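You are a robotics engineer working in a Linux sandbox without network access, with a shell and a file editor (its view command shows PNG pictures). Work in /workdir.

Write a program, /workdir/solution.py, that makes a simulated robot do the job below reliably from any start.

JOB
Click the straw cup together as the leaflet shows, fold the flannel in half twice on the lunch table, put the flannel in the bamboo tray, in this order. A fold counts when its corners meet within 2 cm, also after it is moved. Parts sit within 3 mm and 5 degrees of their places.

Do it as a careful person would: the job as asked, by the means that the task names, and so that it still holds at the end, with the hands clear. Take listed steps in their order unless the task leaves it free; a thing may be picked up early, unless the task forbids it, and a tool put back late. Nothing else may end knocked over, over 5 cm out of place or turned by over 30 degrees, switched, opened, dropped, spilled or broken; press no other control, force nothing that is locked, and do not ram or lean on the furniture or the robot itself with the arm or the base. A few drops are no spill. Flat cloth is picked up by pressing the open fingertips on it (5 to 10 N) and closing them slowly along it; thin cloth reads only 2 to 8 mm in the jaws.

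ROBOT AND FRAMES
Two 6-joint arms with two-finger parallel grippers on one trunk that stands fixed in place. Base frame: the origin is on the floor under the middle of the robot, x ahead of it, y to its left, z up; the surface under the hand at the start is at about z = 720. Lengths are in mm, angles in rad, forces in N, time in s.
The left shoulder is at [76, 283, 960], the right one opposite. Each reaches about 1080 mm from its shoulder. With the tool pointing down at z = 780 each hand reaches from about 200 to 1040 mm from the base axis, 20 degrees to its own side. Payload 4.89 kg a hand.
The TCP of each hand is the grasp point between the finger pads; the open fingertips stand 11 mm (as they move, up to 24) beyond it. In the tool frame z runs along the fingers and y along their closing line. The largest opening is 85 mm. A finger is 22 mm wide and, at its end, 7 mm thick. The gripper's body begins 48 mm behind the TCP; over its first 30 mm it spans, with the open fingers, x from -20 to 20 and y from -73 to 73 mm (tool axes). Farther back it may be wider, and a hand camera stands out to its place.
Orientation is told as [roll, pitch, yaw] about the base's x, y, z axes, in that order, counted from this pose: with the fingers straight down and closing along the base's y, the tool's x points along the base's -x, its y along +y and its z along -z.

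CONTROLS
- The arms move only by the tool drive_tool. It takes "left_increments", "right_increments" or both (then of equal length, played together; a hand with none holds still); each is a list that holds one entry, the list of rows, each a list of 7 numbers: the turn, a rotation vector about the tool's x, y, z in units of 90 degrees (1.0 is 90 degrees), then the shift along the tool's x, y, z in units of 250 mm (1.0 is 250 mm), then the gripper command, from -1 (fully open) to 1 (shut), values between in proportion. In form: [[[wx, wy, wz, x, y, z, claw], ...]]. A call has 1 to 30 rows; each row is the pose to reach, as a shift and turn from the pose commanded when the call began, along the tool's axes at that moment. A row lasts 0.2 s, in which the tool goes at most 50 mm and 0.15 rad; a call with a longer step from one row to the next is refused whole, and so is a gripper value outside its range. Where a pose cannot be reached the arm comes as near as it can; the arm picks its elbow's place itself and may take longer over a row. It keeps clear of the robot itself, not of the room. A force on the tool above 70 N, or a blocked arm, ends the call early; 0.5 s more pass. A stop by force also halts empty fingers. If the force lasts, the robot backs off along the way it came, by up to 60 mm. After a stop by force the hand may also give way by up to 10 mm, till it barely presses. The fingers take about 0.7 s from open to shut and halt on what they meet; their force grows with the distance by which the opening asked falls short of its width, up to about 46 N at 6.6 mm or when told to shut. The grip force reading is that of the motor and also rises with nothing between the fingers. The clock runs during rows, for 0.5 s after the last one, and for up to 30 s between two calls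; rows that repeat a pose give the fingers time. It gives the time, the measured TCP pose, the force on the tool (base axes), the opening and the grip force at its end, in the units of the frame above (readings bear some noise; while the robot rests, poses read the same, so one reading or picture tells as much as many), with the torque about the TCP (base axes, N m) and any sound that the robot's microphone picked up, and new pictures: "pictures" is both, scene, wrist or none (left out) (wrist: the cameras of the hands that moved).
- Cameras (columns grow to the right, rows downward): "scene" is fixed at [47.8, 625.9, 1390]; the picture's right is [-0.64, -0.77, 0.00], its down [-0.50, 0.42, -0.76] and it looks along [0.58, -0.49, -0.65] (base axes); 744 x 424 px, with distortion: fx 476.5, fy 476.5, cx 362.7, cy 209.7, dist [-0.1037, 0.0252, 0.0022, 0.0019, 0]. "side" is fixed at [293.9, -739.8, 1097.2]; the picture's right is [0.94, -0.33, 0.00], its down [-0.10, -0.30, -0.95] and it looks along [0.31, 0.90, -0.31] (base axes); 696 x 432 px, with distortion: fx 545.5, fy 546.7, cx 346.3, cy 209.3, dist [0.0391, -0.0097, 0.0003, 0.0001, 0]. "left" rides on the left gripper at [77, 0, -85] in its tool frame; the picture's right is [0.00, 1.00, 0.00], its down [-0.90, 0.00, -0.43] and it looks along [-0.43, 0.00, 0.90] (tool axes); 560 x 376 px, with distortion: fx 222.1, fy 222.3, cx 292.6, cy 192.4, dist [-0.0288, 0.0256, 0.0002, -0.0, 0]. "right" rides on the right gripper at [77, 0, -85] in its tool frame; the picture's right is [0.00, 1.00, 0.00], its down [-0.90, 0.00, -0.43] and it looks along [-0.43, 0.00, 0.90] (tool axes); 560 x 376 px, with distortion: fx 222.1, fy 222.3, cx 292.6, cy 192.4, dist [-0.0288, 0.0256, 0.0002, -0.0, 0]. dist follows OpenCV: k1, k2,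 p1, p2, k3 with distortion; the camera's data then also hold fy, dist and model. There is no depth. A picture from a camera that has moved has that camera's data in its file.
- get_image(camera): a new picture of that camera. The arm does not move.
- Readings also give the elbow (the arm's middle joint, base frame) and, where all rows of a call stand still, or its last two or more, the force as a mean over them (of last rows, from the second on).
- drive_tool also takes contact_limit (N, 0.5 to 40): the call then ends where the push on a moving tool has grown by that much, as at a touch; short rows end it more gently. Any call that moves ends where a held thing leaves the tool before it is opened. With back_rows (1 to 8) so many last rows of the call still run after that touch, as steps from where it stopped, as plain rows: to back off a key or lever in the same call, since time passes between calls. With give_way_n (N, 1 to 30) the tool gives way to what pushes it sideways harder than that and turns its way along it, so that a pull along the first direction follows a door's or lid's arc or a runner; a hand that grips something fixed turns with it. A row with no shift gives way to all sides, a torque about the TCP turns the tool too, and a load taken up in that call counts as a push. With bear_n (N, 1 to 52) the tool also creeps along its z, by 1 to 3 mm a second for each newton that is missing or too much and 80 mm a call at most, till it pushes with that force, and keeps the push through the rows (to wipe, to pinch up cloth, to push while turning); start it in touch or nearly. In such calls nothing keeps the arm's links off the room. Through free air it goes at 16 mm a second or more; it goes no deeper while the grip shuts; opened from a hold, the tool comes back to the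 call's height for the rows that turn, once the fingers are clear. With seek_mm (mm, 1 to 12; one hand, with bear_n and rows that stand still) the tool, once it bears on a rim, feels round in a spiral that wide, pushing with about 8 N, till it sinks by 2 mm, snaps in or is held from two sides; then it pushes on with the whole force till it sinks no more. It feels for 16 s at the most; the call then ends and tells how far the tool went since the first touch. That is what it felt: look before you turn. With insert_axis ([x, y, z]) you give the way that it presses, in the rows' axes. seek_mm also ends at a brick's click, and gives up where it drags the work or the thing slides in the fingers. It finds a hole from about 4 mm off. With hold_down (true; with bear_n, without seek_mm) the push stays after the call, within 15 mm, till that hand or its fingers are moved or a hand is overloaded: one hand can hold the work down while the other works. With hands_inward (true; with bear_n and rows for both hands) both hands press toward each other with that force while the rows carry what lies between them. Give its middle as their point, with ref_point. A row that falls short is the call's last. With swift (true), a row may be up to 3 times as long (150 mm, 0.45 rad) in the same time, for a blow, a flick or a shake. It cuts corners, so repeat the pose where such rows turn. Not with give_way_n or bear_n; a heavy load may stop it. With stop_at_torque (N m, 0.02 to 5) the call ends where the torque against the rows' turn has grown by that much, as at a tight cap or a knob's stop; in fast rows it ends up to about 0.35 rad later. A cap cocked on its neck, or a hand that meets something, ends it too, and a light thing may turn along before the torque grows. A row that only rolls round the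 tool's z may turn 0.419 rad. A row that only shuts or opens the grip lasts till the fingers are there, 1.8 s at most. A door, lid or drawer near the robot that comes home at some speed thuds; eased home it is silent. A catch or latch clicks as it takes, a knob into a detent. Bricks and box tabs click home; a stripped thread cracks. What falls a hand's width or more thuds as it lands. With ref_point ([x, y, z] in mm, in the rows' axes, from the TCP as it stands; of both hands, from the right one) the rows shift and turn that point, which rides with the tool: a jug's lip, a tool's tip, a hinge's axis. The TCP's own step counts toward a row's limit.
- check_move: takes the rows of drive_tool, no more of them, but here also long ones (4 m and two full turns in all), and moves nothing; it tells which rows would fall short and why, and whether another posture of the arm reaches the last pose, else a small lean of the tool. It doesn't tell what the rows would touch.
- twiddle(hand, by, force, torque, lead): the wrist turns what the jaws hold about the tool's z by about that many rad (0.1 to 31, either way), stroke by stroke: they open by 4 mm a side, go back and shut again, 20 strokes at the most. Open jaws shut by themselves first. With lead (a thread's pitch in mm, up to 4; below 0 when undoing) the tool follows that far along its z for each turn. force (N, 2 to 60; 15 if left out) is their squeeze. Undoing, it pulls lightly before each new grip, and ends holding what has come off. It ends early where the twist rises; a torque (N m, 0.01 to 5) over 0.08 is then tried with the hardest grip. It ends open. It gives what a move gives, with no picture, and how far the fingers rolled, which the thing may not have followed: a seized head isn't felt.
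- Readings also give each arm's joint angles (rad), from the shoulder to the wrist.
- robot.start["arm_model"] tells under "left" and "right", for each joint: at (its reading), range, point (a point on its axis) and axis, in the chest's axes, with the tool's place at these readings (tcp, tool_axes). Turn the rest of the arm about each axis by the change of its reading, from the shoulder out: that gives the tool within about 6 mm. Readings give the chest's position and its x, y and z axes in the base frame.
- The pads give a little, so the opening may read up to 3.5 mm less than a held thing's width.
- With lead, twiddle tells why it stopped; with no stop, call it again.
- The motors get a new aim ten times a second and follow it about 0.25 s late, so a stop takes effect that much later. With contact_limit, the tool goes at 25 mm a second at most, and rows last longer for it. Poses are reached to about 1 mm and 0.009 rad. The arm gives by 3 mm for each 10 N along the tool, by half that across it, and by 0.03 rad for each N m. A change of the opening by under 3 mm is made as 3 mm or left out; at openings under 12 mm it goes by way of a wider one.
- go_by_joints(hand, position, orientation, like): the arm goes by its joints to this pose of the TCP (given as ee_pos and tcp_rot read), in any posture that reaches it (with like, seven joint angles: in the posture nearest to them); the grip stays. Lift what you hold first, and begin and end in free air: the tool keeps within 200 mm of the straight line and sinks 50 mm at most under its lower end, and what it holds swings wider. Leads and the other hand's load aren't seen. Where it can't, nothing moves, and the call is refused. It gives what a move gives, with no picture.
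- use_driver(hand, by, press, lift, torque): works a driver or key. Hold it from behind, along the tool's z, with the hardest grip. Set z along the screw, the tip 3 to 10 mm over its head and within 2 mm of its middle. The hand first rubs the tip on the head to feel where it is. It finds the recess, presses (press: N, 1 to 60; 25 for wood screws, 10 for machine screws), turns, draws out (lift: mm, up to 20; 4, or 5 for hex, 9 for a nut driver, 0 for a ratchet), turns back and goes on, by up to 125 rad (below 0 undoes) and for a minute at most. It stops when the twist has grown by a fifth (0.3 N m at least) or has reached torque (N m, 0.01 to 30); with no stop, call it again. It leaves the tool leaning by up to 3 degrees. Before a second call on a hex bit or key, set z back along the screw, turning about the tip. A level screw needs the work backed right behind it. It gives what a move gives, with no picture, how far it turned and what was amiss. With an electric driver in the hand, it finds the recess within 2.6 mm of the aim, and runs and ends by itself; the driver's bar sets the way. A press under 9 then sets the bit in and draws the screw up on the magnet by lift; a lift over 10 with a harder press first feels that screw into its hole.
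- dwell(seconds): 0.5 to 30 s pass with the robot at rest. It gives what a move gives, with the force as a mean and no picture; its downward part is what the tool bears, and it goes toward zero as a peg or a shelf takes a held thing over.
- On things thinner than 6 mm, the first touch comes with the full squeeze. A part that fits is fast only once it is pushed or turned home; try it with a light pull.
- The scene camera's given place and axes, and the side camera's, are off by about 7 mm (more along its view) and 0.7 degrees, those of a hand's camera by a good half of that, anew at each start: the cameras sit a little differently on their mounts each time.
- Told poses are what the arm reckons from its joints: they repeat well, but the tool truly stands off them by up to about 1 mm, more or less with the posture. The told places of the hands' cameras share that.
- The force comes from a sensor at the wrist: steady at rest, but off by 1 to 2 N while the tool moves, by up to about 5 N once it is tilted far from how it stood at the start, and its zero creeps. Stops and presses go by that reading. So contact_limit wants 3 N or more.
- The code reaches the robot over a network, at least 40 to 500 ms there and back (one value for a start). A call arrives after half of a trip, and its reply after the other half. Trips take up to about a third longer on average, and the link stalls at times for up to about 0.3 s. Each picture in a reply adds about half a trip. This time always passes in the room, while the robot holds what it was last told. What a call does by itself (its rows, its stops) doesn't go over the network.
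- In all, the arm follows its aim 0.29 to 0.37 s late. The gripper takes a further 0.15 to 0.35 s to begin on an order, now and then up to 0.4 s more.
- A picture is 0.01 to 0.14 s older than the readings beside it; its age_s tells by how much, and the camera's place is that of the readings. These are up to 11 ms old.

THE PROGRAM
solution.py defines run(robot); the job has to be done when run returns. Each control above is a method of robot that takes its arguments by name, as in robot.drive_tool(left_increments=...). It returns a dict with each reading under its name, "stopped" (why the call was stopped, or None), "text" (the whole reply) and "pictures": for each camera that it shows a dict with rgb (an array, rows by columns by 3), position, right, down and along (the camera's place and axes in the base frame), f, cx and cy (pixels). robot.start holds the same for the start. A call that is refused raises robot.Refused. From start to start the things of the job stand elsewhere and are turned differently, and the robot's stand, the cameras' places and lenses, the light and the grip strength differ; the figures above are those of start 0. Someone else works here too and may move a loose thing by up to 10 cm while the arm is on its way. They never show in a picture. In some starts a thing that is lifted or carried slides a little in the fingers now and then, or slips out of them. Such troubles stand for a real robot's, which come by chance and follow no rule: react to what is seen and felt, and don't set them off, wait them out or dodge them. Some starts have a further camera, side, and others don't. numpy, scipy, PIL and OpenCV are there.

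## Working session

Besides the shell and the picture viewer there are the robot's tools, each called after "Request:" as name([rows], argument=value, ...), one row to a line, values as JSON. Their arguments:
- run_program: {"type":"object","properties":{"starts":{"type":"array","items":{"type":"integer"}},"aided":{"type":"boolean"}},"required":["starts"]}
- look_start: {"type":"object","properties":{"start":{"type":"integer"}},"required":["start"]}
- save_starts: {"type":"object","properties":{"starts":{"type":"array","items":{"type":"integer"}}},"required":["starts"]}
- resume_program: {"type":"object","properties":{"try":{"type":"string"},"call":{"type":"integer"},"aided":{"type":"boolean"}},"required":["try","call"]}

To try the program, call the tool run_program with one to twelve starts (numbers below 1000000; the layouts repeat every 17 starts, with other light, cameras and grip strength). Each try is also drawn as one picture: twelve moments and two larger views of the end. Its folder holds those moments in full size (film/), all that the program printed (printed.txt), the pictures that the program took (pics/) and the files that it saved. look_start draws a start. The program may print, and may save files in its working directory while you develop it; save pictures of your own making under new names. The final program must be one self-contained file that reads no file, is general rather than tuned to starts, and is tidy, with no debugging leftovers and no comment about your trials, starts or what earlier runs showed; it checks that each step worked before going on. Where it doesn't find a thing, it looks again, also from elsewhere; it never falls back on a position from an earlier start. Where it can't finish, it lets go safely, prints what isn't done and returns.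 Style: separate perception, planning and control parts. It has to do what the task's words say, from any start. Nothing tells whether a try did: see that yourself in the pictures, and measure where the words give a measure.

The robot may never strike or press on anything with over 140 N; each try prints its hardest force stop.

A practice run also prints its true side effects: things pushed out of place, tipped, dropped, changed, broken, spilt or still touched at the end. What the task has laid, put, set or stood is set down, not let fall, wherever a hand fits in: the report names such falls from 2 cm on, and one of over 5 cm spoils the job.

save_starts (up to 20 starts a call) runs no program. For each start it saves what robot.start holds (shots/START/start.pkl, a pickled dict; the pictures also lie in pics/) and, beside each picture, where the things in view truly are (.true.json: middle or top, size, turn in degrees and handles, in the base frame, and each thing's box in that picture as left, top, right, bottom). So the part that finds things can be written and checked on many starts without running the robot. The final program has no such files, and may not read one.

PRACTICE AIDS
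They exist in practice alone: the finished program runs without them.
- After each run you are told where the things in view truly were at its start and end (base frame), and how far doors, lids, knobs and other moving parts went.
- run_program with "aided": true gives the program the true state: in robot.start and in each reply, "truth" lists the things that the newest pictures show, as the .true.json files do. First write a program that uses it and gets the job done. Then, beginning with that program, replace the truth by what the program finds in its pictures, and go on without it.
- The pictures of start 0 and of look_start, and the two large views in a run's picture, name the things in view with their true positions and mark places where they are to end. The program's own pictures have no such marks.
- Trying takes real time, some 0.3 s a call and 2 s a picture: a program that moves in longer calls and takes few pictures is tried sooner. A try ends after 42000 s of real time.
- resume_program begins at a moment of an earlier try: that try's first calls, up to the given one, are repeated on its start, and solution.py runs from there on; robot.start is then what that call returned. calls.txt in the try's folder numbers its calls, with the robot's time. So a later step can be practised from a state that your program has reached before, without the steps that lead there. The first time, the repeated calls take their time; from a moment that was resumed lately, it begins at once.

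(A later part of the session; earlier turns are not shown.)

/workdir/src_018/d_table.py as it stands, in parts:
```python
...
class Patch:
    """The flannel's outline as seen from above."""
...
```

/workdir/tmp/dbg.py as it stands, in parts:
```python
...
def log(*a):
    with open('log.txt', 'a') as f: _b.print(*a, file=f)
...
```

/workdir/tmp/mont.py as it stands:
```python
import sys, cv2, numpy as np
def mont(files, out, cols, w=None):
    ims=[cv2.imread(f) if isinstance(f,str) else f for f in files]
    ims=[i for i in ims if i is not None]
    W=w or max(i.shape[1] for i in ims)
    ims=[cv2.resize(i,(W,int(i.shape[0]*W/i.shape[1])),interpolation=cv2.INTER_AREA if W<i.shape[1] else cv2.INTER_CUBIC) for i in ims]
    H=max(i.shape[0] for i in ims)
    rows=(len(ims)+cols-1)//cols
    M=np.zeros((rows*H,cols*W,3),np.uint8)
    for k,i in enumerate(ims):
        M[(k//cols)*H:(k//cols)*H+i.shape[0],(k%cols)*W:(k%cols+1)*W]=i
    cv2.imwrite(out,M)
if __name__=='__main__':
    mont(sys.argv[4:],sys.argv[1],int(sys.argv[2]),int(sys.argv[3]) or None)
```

Request:
run_program(starts=[19,21,22,25], aided=true)

```text
start 19: the program ran to its end; ended at 306 s after 95 calls; force stops 0; side effects: none; picture: runs/019_start19/film.png
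truly, at the start (base frame, mm): two-handled cup holder middle [623.0, -55.0, 756.0], turned -2.0 degrees; white cup liner middle [590.0, -217.0, 773.0], turned -90.0 degrees; purple name band middle [587.0, -313.0, 735.0], turned -90.0 degrees; blue straw middle [595.0, -390.0, 790.0], turned -90.0 degrees; yellow cup lid middle [500.0, -220.0, 742.0], turned -90.0 degrees; pink mouthpiece middle [495.0, -305.0, 743.0], turned -90.0 degrees; green straw cover middle [500.0, -375.0, 762.0], turned -90.0 degrees; flannel middle [545.0, 143.0, 740.0], its own corners [[450.0, 157.0, 723.0], [532.0, 83.0, 723.0], [719.0, 176.0, 723.0], [507.0, 241.0, 757.0]], 35% lying open; lunch table top [700.0, 50.0, 720.0], turned 180.0 degrees; cloth tray top [563.0, 322.0, 725.0], turned -93.0 degrees; cup parts board middle [545.0, -295.0, 742.0], turned -90.0 degrees; bamboo tray middle [563.0, 322.0, 729.0], turned -93.0 degrees; straw cup leaflet middle [868.0, 147.0, 853.0], turned -104.0 degrees
truly, at the end (base frame, mm): two-handled cup holder middle [398.0, -471.0, 756.0], turned -90.0 degrees; white cup liner middle [590.0, -217.0, 773.0], turned -90.0 degrees; purple name band middle [587.0, -313.0, 735.0], turned -90.0 degrees; blue straw middle [595.0, -390.0, 790.0], turned -90.0 degrees; yellow cup lid middle [500.0, -220.0, 742.0], turned -90.0 degrees; pink mouthpiece middle [495.0, -305.0, 743.0], turned -90.0 degrees; green straw cover middle [500.0, -375.0, 762.0], turned -90.0 degrees; flannel middle [567.0, 319.0, 737.0], its own corners [[626.0, 386.0, 728.0], [635.0, 378.0, 752.0], [638.0, 379.0, 735.0], [639.0, 378.0, 728.0]], 27% lying open; lunch table top [700.0, 50.0, 720.0], turned 180.0 degrees; cloth tray top [565.0, 325.0, 725.0], turned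 -95.0 degrees; bamboo tray middle [565.0, 325.0, 729.0], turned -95.0 degrees; cup parts board middle [545.0, -295.0, 742.0], turned -90.0 degrees; straw cup leaflet middle [868.0, 147.0, 853.0], turned -104.0 degrees

start 21: the program ran to its end; ended at 677 s after 226 calls; force stops 0; side effects: none; picture: runs/019_start21/film.png
truly, at the start (base frame, mm): two-handled cup holder middle [733.0, -114.0, 756.0], turned 162.0 degrees; white cup liner middle [740.0, -267.0, 773.0], turned -90.0 degrees; purple name band middle [737.0, -363.0, 735.0], turned -90.0 degrees; blue straw middle [745.0, -440.0, 790.0], turned -90.0 degrees; yellow cup lid middle [650.0, -270.0, 742.0], turned -90.0 degrees; pink mouthpiece middle [586.0, -273.0, 728.0], turned -20.0 degrees; green straw cover middle [650.0, -425.0, 762.0], turned -90.0 degrees; flannel middle [695.0, 95.0, 738.0], its own corners [[599.0, 107.0, 723.0], [682.0, 33.0, 723.0], [871.0, 126.0, 723.0], [661.0, 201.0, 725.0]], 38% lying open; lunch table top [850.0, 0.0, 720.0], turned 180.0 degrees; cloth tray top [611.0, 342.0, 725.0], turned -60.0 degrees; cup parts board middle [695.0, -345.0, 742.0], turned -90.0 degrees; bamboo tray middle [611.0, 342.0, 729.0], turned -60.0 degrees
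truly, at the end (base frame, mm): two-handled cup holder middle [547.0, -520.0, 756.0], turned 90.0 degrees; white cup liner middle [740.0, -267.0, 773.0], turned -90.0 degrees; purple name band middle [737.0, -363.0, 735.0], turned -90.0 degrees; blue straw middle [745.0, -440.0, 790.0], turned -90.0 degrees; yellow cup lid middle [650.0, -270.0, 742.0], turned -90.0 degrees; pink mouthpiece middle [586.0, -273.0, 728.0], turned -20.0 degrees; green straw cover middle [650.0, -425.0, 762.0], turned -90.0 degrees; flannel middle [720.0, -62.0, 726.0], its own corners [[819.0, 96.0, 725.0], [569.0, 69.0, 723.0], [602.0, -226.0, 723.0], [845.0, -179.0, 727.0]], 86% lying open; lunch table top [850.0, 0.0, 720.0], turned 180.0 degrees; cloth tray top [611.0, 342.0, 725.0], turned -60.0 degrees; bamboo tray middle [611.0, 342.0, 729.0], turned -60.0 degrees; straw cup leaflet middle [1030.0, 22.0, 853.0], turned -110.0 degrees; cup parts board middle [695.0, -345.0, 742.0], turned -90.0 degrees
Not done: fold the flannel twice (the flannel does not lie flat).
Not done: put the flannel in the tray.

start 22: the program ran to its end; ended at 652 s after 246 calls; force stops 0; side effects: none; picture: runs/019_start22/film.png
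truly, at the start (base frame, mm): two-handled cup holder middle [703.0, -32.0, 756.0], turned 85.0 degrees; white cup liner middle [746.0, -168.0, 773.0], turned -94.0 degrees; purple name band middle [736.0, -263.0, 735.0], turned -94.0 degrees; blue straw middle [739.0, -341.0, 790.0], turned -94.0 degrees; yellow cup lid middle [656.0, -165.0, 742.0], turned -94.0 degrees; pink mouthpiece middle [645.0, -249.0, 743.0], turned -94.0 degrees; green straw cover middle [645.0, -319.0, 762.0], turned -94.0 degrees; flannel middle [696.0, 194.0, 739.0], its own corners [[600.0, 207.0, 723.0], [682.0, 133.0, 723.0], [871.0, 224.0, 723.0], [663.0, 288.0, 757.0]], 36% lying open; lunch table top [850.0, 100.0, 720.0], turned 180.0 degrees; cloth tray top [705.0, 381.0, 725.0], turned -86.0 degrees; bamboo tray middle [705.0, 381.0, 729.0], turned -86.0 degrees; cup parts board middle [696.0, -243.0, 742.0], turned -94.0 degrees
truly, at the end (base frame, mm): two-handled cup holder middle [546.0, -424.0, 756.0], turned 90.0 degrees; white cup liner middle [746.0, -168.0, 773.0], turned -94.0 degrees; purple name band middle [736.0, -263.0, 735.0], turned -94.0 degrees; blue straw middle [739.0, -341.0, 790.0], turned -94.0 degrees; yellow cup lid middle [656.0, -165.0, 742.0], turned -94.0 degrees; pink mouthpiece middle [645.0, -249.0, 743.0], turned -94.0 degrees; green straw cover middle [645.0, -319.0, 762.0], turned -94.0 degrees; flannel middle [727.0, 81.0, 725.0], its own corners [[781.0, 187.0, 723.0], [822.0, -92.0, 727.0], [551.0, -4.0, 723.0], [659.0, 269.0, 723.0]], 83% lying open; lunch table top [850.0, 100.0, 720.0], turned 180.0 degrees; cloth tray top [705.0, 381.0, 725.0], turned -86.0 degrees; bamboo tray middle [705.0, 381.0, 729.0], turned -86.0 degrees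; straw cup leaflet middle [1005.0, 68.0, 853.0], turned -102.0 degrees; cup parts board middle [696.0, -243.0, 742.0], turned -94.0 degrees
Not done: fold the flannel twice (the flannel does not lie flat).
Not done: put the flannel in the tray.

start 25: the program ran to its end; ended at 373 s after 108 calls; force stops 0; side effects: none; picture: runs/019_start25/film.png
truly, at the start (base frame, mm): two-handled cup holder middle [749.0, 29.0, 756.0], turned -30.0 degrees; white cup liner middle [738.0, -119.0, 773.0], turned -91.0 degrees; purple name band middle [734.0, -215.0, 735.0], turned -91.0 degrees; blue straw middle [742.0, -292.0, 790.0], turned -91.0 degrees; yellow cup lid middle [648.0, -121.0, 742.0], turned -91.0 degrees; pink mouthpiece middle [642.0, -206.0, 743.0], turned -91.0 degrees; green straw cover middle [647.0, -276.0, 762.0], turned -91.0 degrees; flannel middle [696.0, 244.0, 739.0], its own corners [[599.0, 256.0, 723.0], [682.0, 183.0, 723.0], [871.0, 275.0, 723.0], [661.0, 351.0, 725.0]], 38% lying open; lunch table top [850.0, 150.0, 720.0], turned 180.0 degrees; cloth tray top [711.0, 452.0, 725.0], turned -101.0 degrees; cup parts board middle [693.0, -196.0, 742.0], turned -91.0 degrees; bamboo tray middle [711.0, 452.0, 729.0], turned -101.0 degrees
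truly, at the end (base frame, mm): two-handled cup holder middle [548.0, -369.0, 756.0], turned -90.0 degrees; white cup liner middle [738.0, -119.0, 773.0], turned -91.0 degrees; purple name band middle [734.0, -215.0, 735.0], turned -91.0 degrees; blue straw middle [742.0, -292.0, 790.0], turned -91.0 degrees; yellow cup lid middle [648.0, -121.0, 742.0], turned -91.0 degrees; pink mouthpiece middle [642.0, -206.0, 743.0], turned -91.0 degrees; green straw cover middle [647.0, -276.0, 762.0], turned -91.0 degrees; flannel middle [716.0, 445.0, 738.0], its own corners [[794.0, 510.0, 728.0], [785.0, 511.0, 734.0], [780.0, 495.0, 741.0], [801.0, 486.0, 733.0]], 28% lying open; lunch table top [850.0, 150.0, 720.0], turned 180.0 degrees; cloth tray top [711.0, 452.0, 725.0], turned -101.0 degrees; bamboo tray middle [711.0, 452.0, 729.0], turned -101.0 degrees; cup parts board middle [693.0, -196.0, 742.0], turned -91.0 degrees; straw cup leaflet middle [1020.0, 261.0, 853.0], turned -108.0 degrees
```

```bash
cd /workdir; cat > tmp/fsum.sh <<'E'
#!/bin/bash
for d in /workdir/runs/$1_start${2:-*}; do echo "== $(basename $d) $(grep REAL $d/log.txt)"
awk '/>> spread/{p=1} p' $d/log.txt | awk '/^<< pinch/{n=split(prev,a," g"); print "  gap " substr(a[n],1,8); next} /^   [0-9.]+ [lr] n/{prev=$0} {print}' | grep -E '^(>> (spread|fold_once|fold_again|put_in_tray)|<< observe|   CLOTH|!! [^s]|<< feel|  gap|VAR)' | sed -e 's/\.0\([],]\)/\1/g' -e 's/, /,/g' -e 's/<< observe  Patch(whole True area/obs/' -e 's/CLOTH seen/TRUE/' -e 's/ corners / /' -e 's/<< feel_heights/feel/' -e 's/ c \[[0-9,-]*\] max/ max/' | uniq | cut -c1-150
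done
E
tmp/fsum.sh 019 19; tmp/fsum.sh 019 25;  tmp/fsum.sh 019 21 | head -42
```

```text
== 019_start19 REAL 1874
>> spread
obs 0.330 c [557,150] hd -4.5 sides [200,342,51,219] rag 56 [[488,216],[394,39],[718,149],[707,198]])
   TRUE [[450,157,3],[532,83,3],[719,176,3],[507,241,37]] open 0.35 top 54.0 max 270
obs 0.401 c [489,3] hd 37.2 sides [149,207,277,202] rag 40 [[331,14],[453,-73],[659,-97],[497,129]])
   TRUE [[404,65,3],[418,-40,3],[625,-77,3],[492,135,3]] open 0.42 top 48.0 max 263
feel  (10.78,3.03)
  gap 3.2/32.1
feel  (4.08,2.81)
  gap 6.5/6.6 
obs 1.008 c [543,19] hd -0.3 sides [298,295,287,297] rag 8 [[395,168],[398,-131],[692,-124],[692,163]])
   TRUE [[401,168,3],[402,-126,4],[682,-130,3],[688,156,9]] open 0.99 top 15.0 max 410
>> fold_once
feel  (4.20,-0.41)
feel  (4.30,-0.41)
  gap 6.8/17.8
   CLOTH pinched [[401,166,3],[409,-129,4],[650,-118,30],[652,137,46]] open 0.88 top 46.0 max 378
   CLOTH over [[401,165,3],[415,-131,4],[441,-109,32],[426,156,42]] open 0.5 top 42.0 max 296
obs 0.521 c [466,21] hd -1.6 sides [305,153,305,141] rag 14 [[398,175],[386,-130],[539,-130],[539,175]])
   TRUE [[391,164,3],[404,-131,3],[386,-114,17],[399,172,6]] open 0.52 top 22.0 max 303
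>> fold_again
feel  (7.01,-0.68)
  gap 6.8/26.3
   CLOTH pinched [[389,154,3],[419,-103,10],[392,-75,57],[397,162,6]] open 0.47 top 57.0 max 266
   CLOTH over [[389,155,3],[423,117,43],[405,168,20],[397,163,5]] open 0.26 top 48.0 max 54
obs 0.230 c [465,89] hd -2.7 sides [140,136,143,140] rag 7 [[398,159],[393,20],[529,17],[538,159]])
   TRUE [[389,163,3],[411,169,28],[397,172,9],[398,171,4]] open 0.27 top 36.0 max 23
>> put_in_tray
obs 0.230 c [465,89] hd -2.3 sides [140,134,143,142] rag 6 [[398,159],[394,19],[527,17],[540,159]])
   TRUE [[389,163,3],[411,169,28],[397,172,9],[398,171,4]] open 0.27 top 36.0 max 23
feel  (15.14,0.22)
  gap 14.4/29.
obs 0.243 c [565,313] hd -6.6 sides [146,146,139,150] rag 8 [[492,393],[491,247],[637,236],[641,375]])
   TRUE [[626,386,8],[635,378,32],[638,379,15],[639,378,8]] open 0.27 top 34.0 max 15
== 019_start25 REAL 2083
>> spread
obs 0.366 c [712,256] hd -6.8 sides [228,356,57,215] rag 60 [[651,336],[537,138],[874,253],[864,310]])
   TRUE [[599,256,3],[682,183,3],[871,275,3],[661,351,5]] open 0.38 top 55.0 max 273
obs 0.402 c [633,97] hd 40.4 sides [272,91,274,214] rag 37 [[458,104],[707,-7],[798,0],[637,222]])
   TRUE [[546,164,3],[557,62,3],[757,0,3],[638,220,5]] open 0.41 top 51.0 max 267
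feel  (6.98,2.61)
  gap 3.5/40.7
feel  (3.78,3.11)
  gap 4.8/41.1
obs 1.008 c [687,110] hd -2.3 sides [295,295,293,297] rag 11 [[544,263],[535,-32],[830,-43],[841,250]])
   TRUE [[549,265,3],[541,-30,4],[822,-39,3],[832,244,6]] open 0.98 top 15.0 max 409
>> fold_once
feel  (4.60,-0.31)
feel  (4.30,-0.71)
  gap 6.1/10.9
   CLOTH pinched [[550,264,3],[544,-30,4],[784,-29,18],[796,245,21]] open 0.91 top 35.0 max 375
   CLOTH over [[544,264,3],[545,-31,4],[585,-6,24],[594,268,24]] open 0.52 top 35.0 max 303
obs 0.550 c [612,118] hd 0.0 sides [303,157,307,154] rag 7 [[534,268],[534,-35],[691,-33],[688,274]])
   TRUE [[533,264,3],[534,-31,3],[555,-3,9],[559,268,12]] open 0.55 top 27.0 max 300
>> fold_again
feel  (6.81,-0.58)
  gap 7.2/25.1
   CLOTH pinched [[529,254,3],[550,-15,10],[557,6,36],[555,259,12]] open 0.51 top 44.0 max 274
   CLOTH over [[529,254,3],[549,204,49],[555,233,31],[555,260,10]] open 0.28 top 49.0 max 56
obs 0.269 c [609,188] hd -1.3 sides [154,161,149,142] rag 10 [[537,269],[528,115],[689,112],[679,261]])
   TRUE [[530,262,3],[536,253,14],[553,248,16],[557,268,9]] open 0.29 top 40.0 max 28
>> put_in_tray
obs 0.270 c [608,188] hd -1.3 sides [154,162,149,143] rag 10 [[537,269],[527,115],[689,112],[679,261]])
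   TRUE [[530,262,3],[536,253,14],[553,248,16],[557,268,9]] open 0.29 top 40.0 max 28
feel  (12.84,-1.08)
  gap 10.4/36.
obs 0.283 c [719,447] hd -7.4 sides [167,152,148,159] rag 16 [[654,542],[634,376],[786,363],[810,509]])
   TRUE [[794,510,8],[785,511,14],[780,495,21],[801,486,13]] open 0.28 top 42.0 max 30
== 019_start21 REAL 5620
>> spread
obs 0.358 c [708,108] hd -5.9 sides [226,346,58,222] rag 61 [[647,187],[534,-9],[861,103],[867,161]])
   TRUE [[599,107,3],[682,33,3],[871,126,3],[661,201,5]] open 0.38 top 55.0 max 273
obs 0.388 c [631,-46] hd -44.2 sides [213,251,92,253] rag 52 [[627,78],[464,-57],[701,-140],[790,-116]])
   TRUE [[545,9,3],[557,-91,3],[768,-125,3],[630,75,6]] open 0.41 top 50.0 max 260
feel  (9.78,2.92)
!! pinch: the flannel is not between the fingers
>> spread
obs 0.424 c [641,-51] hd -43.2 sides [211,238,143,291] rag 58 [[628,76],[468,-64],[692,-144],[834,-129]])
   TRUE [[522,0,3],[558,-91,3],[779,-136,3],[630,76,6]] open 0.44 top 47.0 max 291
feel  (10.08,3.17)
!! pinch: the flannel is not between the fingers
>> spread
obs 0.435 c [654,-56] hd -43.4 sides [216,238,142,285] rag 56 [[643,72],[481,-71],[705,-152],[845,-130]])
   TRUE [[520,-15,4],[572,-97,3],[792,-141,3],[644,72,6]] open 0.45 top 47.0 max 300
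feel  (10.18,3.12)
  gap 4.0/9.4 
feel  (4.18,1.71)
  gap 7.2/5.2 
>> spread
obs 0.241 c [592,126] hd -26.6 sides [134,148,149,111] rag 44 [[564,203],[490,92],[637,73],[675,217]])
   TRUE [[538,164,5],[560,72,3],[654,94,3],[655,155,3]] open 0.25 top 69.0 max 135
obs 0.265 c [629,-64] hd -21.5 sides [154,157,148,152] rag 44 [[596,51],[531,-88],[663,-174],[719,-38]])
   TRUE [[569,-22,3],[595,-111,3],[686,-85,3],[726,-27,3]] open 0.27 top 55.0 max 157
obs 0.270 c [624,-61] hd 14.0 sides [122,152,153,161] rag 43 [[531,-24],[564,-141],[716,-127],[685,23]])
   TRUE [[529,-52,3],[626,-123,3],[683,-45,3],[686,29,3]] open 0.29 top 55.0 max 177
feel  (14.48,4.73)
  gap 8.8/32.2
feel  (4.38,-0.49)
  gap 5.2/36.0
obs 0.473 c [715,-74] hd 32.3 sides [235,155,214,217] rag 37 [[582,-36],[698,-240],[816,-139],[772,70]])
   TRUE [[584,-27,4],[725,-162,12],[679,-120,3],[797,79,3]] open 0.49 top 46.0 max 252
>> spread
obs 0.462 c [714,-75] hd 32.0 sides [238,158,203,210] rag 37 [[580,-32],[696,-239],[817,-138],[770,59]])
   TRUE [[584,-27,4],[725,-162,12],[679,-120,3],[797,79,3]] open 0.49 top 46.0 max 252
feel  (7.78,-0.79)
  gap 12.0/35.
feel  (6.38,3.11)
  gap 8.4/34.6
obs 0.475 c [743,-87] hd 15.7 sides [236,177,244,174] rag 27 [[637,-3],[682,-235],[850,-181],[800,58]])
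   TRUE [[637,9,4],[738,-162,3],[717,-118,3],[792,80,3]] open 0.49 top 48.0 max 248
```

```bash
cd /workdir; ls runs/019_start25/pics/ | grep png | tail -22 | tr '\n' ' '; grep -n "n1 .* both" runs/019_start25/log.txt | cut -c1-120
```

```text
049_right.png 051_right.png 054_left.png 060_left.png 061_left.png 087_right.png 101_left.png 101_right.png 101_scene.png 103_left.png 103_right.png 103_scene.png 106_right.png 117_left.png 117_scene.png 119_left.png 119_scene.png 121_left.png 122_left.png 123_left.png 136_left.png 137_left.png 184:   267.6 l n1 [798.0, 221.3, 38.3] > [797.6, 221.1, 37.9] y-92 l13 F[-0.6, 0.6, -1.1] g4.5/40.7 both  
185:   267.6 r n1 [789.4, -11.3, 37.9] > [789.5, -11.1, 38.0] y88 l13 F[-0.8, -0.8, -0.4] g6.1/10.4 both  
189:   274.4 l n1 [580.4, 244.6, 35.5] > [580.3, 244.6, 35.6] y-92 l45 F[-0.5, 0.1, 0.4] g4.5/40.5 both  
190:   274.4 r n1 [573.2, 10.2, 35.5] > [573.1, 10.4, 36.0] y88 l45 F[-0.6, 0.4, -1.4] g4.5/4.8 both  
213:   312.8 l n1 [584.0, 4.2, 38.8] > [584.3, 4.6, 38.5] y0 l21 F[-2.1, 0.4, -0.4] g7.2/25.4 both  
216:   319.9 l n1 [584.0, 238.1, 37.3] > [584.0, 238.1, 37.6] y0 l60 F[2.1, 0.7, 1.7] g6.4/23.1 both  
```

```bash
cd /workdir; P=runs/019_start25/pics; python3 tmp/mont.py /tmp/m.png 3 520 $P/101_left.png $P/101_right.png $P/103_left.png $P/103_right.png $P/106_right.png $P/117_left.png $P/119_left.png $P/121_left.png $P/137_left.png; awk '/>> spread/{p=1} p' runs/019_start21/log.txt | awk '/<< corners_to_lift/{n++} n==1' | head -12 | cut -c1-150
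```

```text
<< corners_to_lift  (Tip([763.0, -124.0] 142 f9), Tip([628.0, 73.0] -96 f9))
   124.6 l n10 [646.0, 274.8, 250.0] > [645.8, 275.1, 251.4] y-0 l0 F[0.0, 0.5, 0.2] g85.2/0.0  
>> pinch . 9
   127.7 r n11 [727.3, -100.1, 54.4] > [729.2, -100.8, 54.3] y56 l3 F[0.0, 0.5, 0.1] g60.0/0.1  
>> feel_heights right .
   129.2 r n2 [727.3, -100.1, 38.4] > [729.6, -101.1, 38.3] y55 l3 F[0.2, 0.4, 0.2] g60.0/0.0  
   131.2 r n12 [727.3, -100.1, 3.4] > [728.7, -100.7, 30.2] y55 l3 F[0.0, -0.3, 2.1] g60.0/0.3 3.5 stopped in row 6 (right hand): the force on the too
   132.6 r n2 [730.8, -102.4, 36.4] > [730.6, -102.1, 35.3] y56 l11 F[0.4, 0.1, -0.8] g60.0/0.0  
   134.5 r n12 [730.8, -102.4, 1.4] > [730.8, -102.1, 28.3] y56 l11 F[-0.1, -0.4, 1.6] g60.0/0.1 3.5 stopped in row 5 (right hand): the force on the t
<< feel_heights  (9.78, 2.92)
   138.2 r n11 [734.5, -104.9, 27.4] > [735.0, -105.3, 29.3] y55 l19 F[0.8, 0.4, 2.2] g0.0/15.4  
   139.6 r n2 [735.0, -105.3, 44.3] > [735.1, -105.6, 42.3] y55 l19 F[0.1, -0.3, -1.1] g0.0/15.0  
```

View /tmp/m.png

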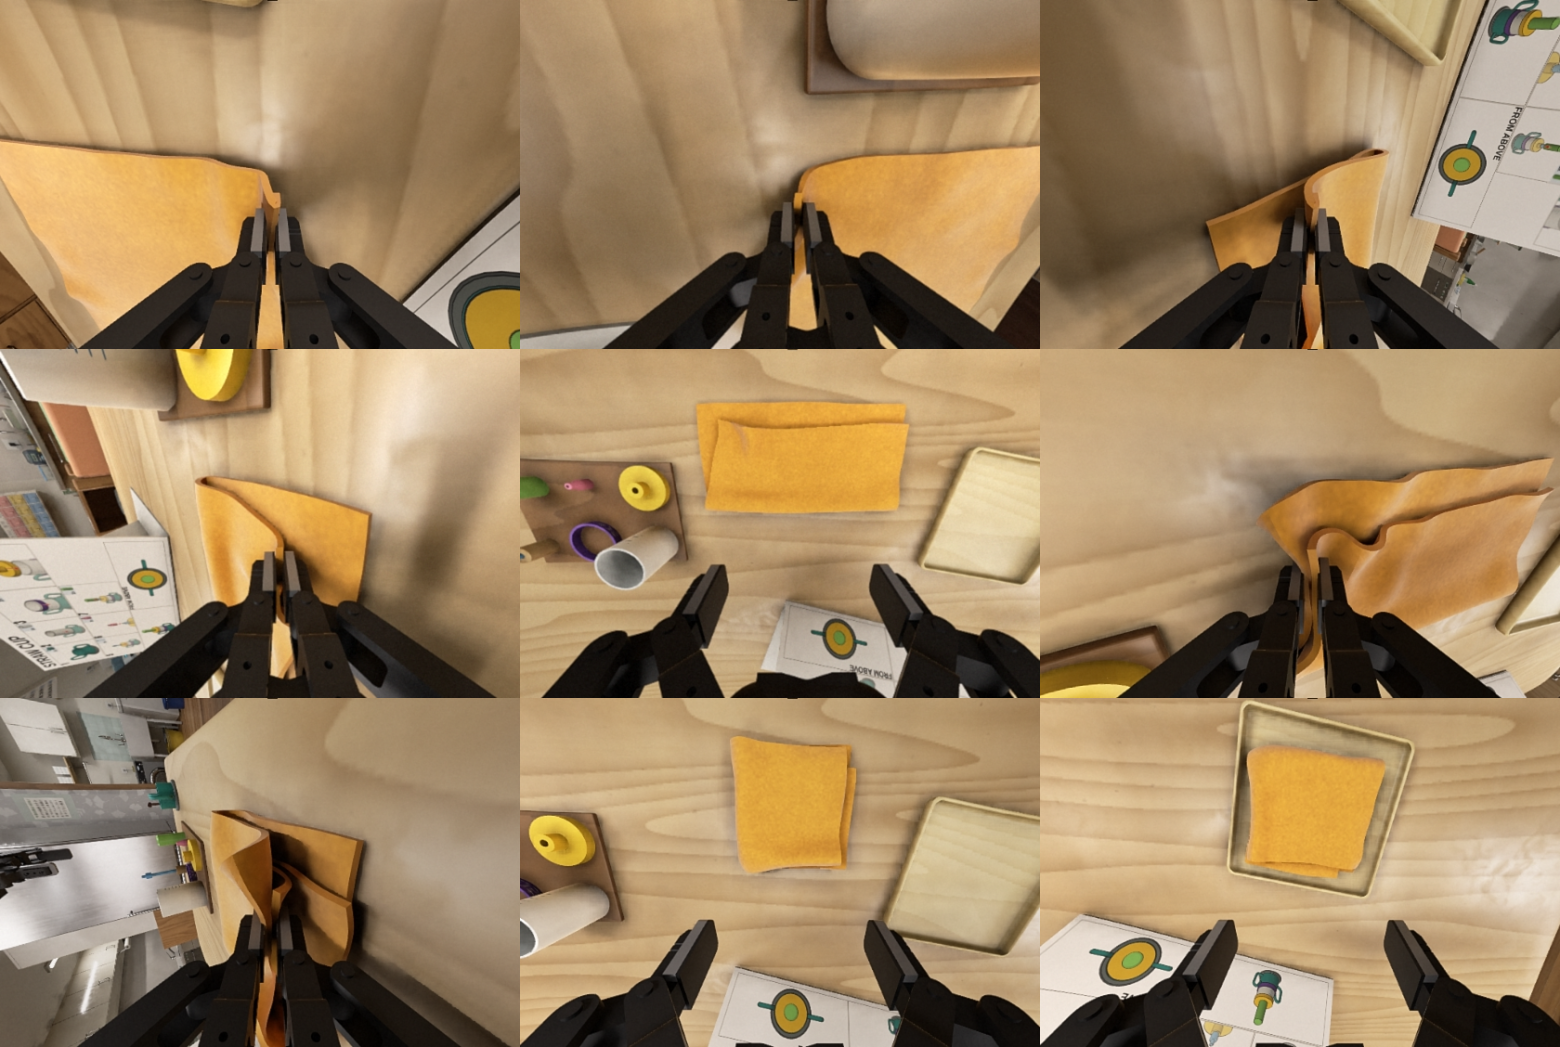

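```bash
cd /workdir; sed -n 1,17p tmp/exp13.py | cut -c1-260; for b in 013 014; do echo "== $b"; for d in runs/${b}_start*; do grep -ah "^FOLD1\|^F1" $d/log.txt $d/printed.txt 2>/dev/null | head -1 | cut -c1-120; done; done; grep -n "def fold1" -A14 tmp/exp14.py | cut -c1-240 | head -20
```

```text
def fold1G(r,L,R,O,th,inset=36,op=76,drag=180):
    C=corners(r); near,far=order(C)
    e=unit(C[near[0]]-C[near[1]]); g=np.array([e[1],-e[0]])
    J=[(A,C[a]+unit(C[b]-C[a])*144-sg*e*inset,yawR(yaw_for(g,-90*sg))) for A,a,b,sg in zip((L,R),near,far,(1,-1))]
    r,zt=grab(J,op,727,force=10,rows=6,lag=1,pics='none')
    print('TRY1',((corners(r)-C)@g).round(),[r[h+'_finger_gap'] for h in('left','right')],np.round(zt,1))
    arms=[L,R]; end=O+[-200,-35]; d=np.array([1.,0]); mid=np.mean([A.p[:2] for A in arms],0); turn=-ang(g)
    off={A:rot2(A.p[:2]-mid,turn) for A in arms}; Rs={A:Rot.from_euler('z',turn,degrees=True).as_matrix()@A.R for A in arms}
    zend=750 if th<50 else 757
    W=[(-drag,865,0),(-drag+5,842,0),(-drag+60,814,.2),(-drag+110,785,.6),(-25,zend+3,1),(0,zend,1)]
    def way(A,s,z,k):
        Rk=tilt(Rs[A],d,th*k); return (np.r_[end+off[A]+d*s,z]-Rk[:,2]*24,Rk)
    r=move([(A,[(np.r_[A.p[:2],860],)]+[way(A,*w) for w in W]) for A in arms],step=25,pictures='both',tag='fold1'); tp(r,'flannel')
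    move([(A,[(None,None,36),(A.p+[0,0,1],),(A.p+[0,0,2],),(A.p+[0,0,3],),(A.p-A.R[:,2]*30+[0,0,5],),(A.p-A.R[:,2]*30+[0,0,60],Rs[A])]) for A in arms],tag='release')
    r=move([(A,[([*(O+p),930],yawR(0,15),85)]) for A,p in((L,[-200,-30]),(R,[-200,-400]))],pictures='both'); tp(r,'flannel')
    C=corners(r); e=np.array([0,1.]); print('FOLD1',th,inset,[(round(float((C[a]-C[b])@-d)),round(float((C[a]-C[b])@e))) for a,b in zip(near,far)],truth(r,'flannel')['top_z'],truth(r,'flannel')['lies_open'],round(time.time()-T0))
    return r
== 013
FOLD1 30 36 [(0, 13), (14, 14)] 742.0 0.52 808
FOLD1 55 36 [(13, 10), (13, 9)] 745.0 0.51 727
FOLD1 30 36 [(10, 8), (9, 7)] 751.0 0.49 663
FOLD1 55 36 [(11, 9), (11, 10)] 745.0 0.51 719
FOLD1 55 36 [(13, 7), (10, 9)] 751.0 0.49 683
FOLD1 30 36 [(14, 10), (11, 12)] 751.0 0.49 669
FOLD1 55 36 [(-1, 14), (12, 12)] 741.0 0.52 718
FOLD1 30 36 [(17, 9), (11, 7)] 750.0 0.49 641
FOLD1 55 36 [(12, 6), (10, 9)] 745.0 0.51 778
FOLD1 55 36 [(11, 11), (12, 10)] 745.0 0.51 727
FOLD1 30 36 [(14, 7), (10, 9)] 751.0 0.49 716
== 014
FOLD1 0 60 30 [(17, 7), (10, 5)] 755.0 0.5 921
FOLD1 1 60 30 [(1, 12), (-1, 7)] 739.0 0.51 908
FOLD1 1 80 45 [(-3, 7), (-6, 6)] 750.0 0.47 802
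FOLD1 1 30 30 [(38, 4), (29, 7)] 751.0 0.48 920
FOLD1 0 80 45 [(8, 5), (4, 4)] 748.0 0.47 826
FOLD1 0 80 30 [(4, 11), (0, 11)] 743.0 0.51 805
FOLD1 1 60 30 [(6, 5), (-2, 5)] 754.0 0.49 927
FOLD1 1 80 45 [(2, 3), (-6, 4)] 738.0 0.52 786
FOLD1 1 30 30 [(9, 9), (5, 6)] 753.0 0.47 841
FOLD1 0 60 30 [(19, 3), (44, 6)] 753.0 0.46 979
FOLD1 0 80 45 [(16, 0), (-2, 3)] 750.0 0.48 880
FOLD1 0 80 30 [(17, 3), (1, 4)] 750.0 0.49 860
25:def fold1H(r,L,R,O,edge,al,th,inset=36,op=76):
26-    C=corners(r); near,far=order(C)
27-    e=unit(C[near[0]]-C[near[1]]); g=np.array([e[1],-e[0]])
28-    J=[(A,C[a]+unit(C[b]-C[a])*144-sg*e*inset,yawR(yaw_for(g,-90*sg))) for A,a,b,sg in zip((L,R),near,far,(1,-1))]
29-    r,zt=grab(J,op,727,force=10,rows=6,lag=1,pics='none')
30-    print('TRY1',((corners(r)-C)@g).round(),[r[h+'_finger_gap'] for h in('left','right')],np.round(zt,1))
31-    arms=[L,R]; end=O+[-195,-45]; d=np.array([1.,0]); mid=np.mean([A.p[:2] for A in arms],0); turn=-ang(g)
32-    off={A:rot2(A.p[:2]-mid,turn) for A in arms}; Rs={A:Rot.from_euler('z',turn,degrees=True).as_matrix()@A.R for A in arms}
33-    if edge: W=[(-205,880,al),(-205,800,al),(-165,790,al),(-110,785,min(al,60)),(-25,753,th),(0,750,th)]
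34-    else: W=[(-150,880,al),(-148,835,al),(-115,808,al),(-70,785,min(al,60)),(-20,753,th),(0,750,th)]
35-    def way(A,s,z,k):
36-        Rk=tilt(Rs[A],d,k); return (np.r_[end+off[A]+d*s,z]-Rk[:,2]*24,Rk)
37-    r=move([(A,[(np.r_[A.p[:2],890],),way(A,*W[0])]) for A in arms],step=25,tag='hang',hold=3,pictures='scene'); tp(r,'flannel')
38-    r=move([(A,[way(A,*w) for w in W[1:3]]) for A in arms],step=15,tag='land'); tp(r,'flannel')
39-    r=move([(A,[way(A,*w) for w in W[3:]]) for A in arms],step=20,tag='fold1'); tp(r,'flannel')
```

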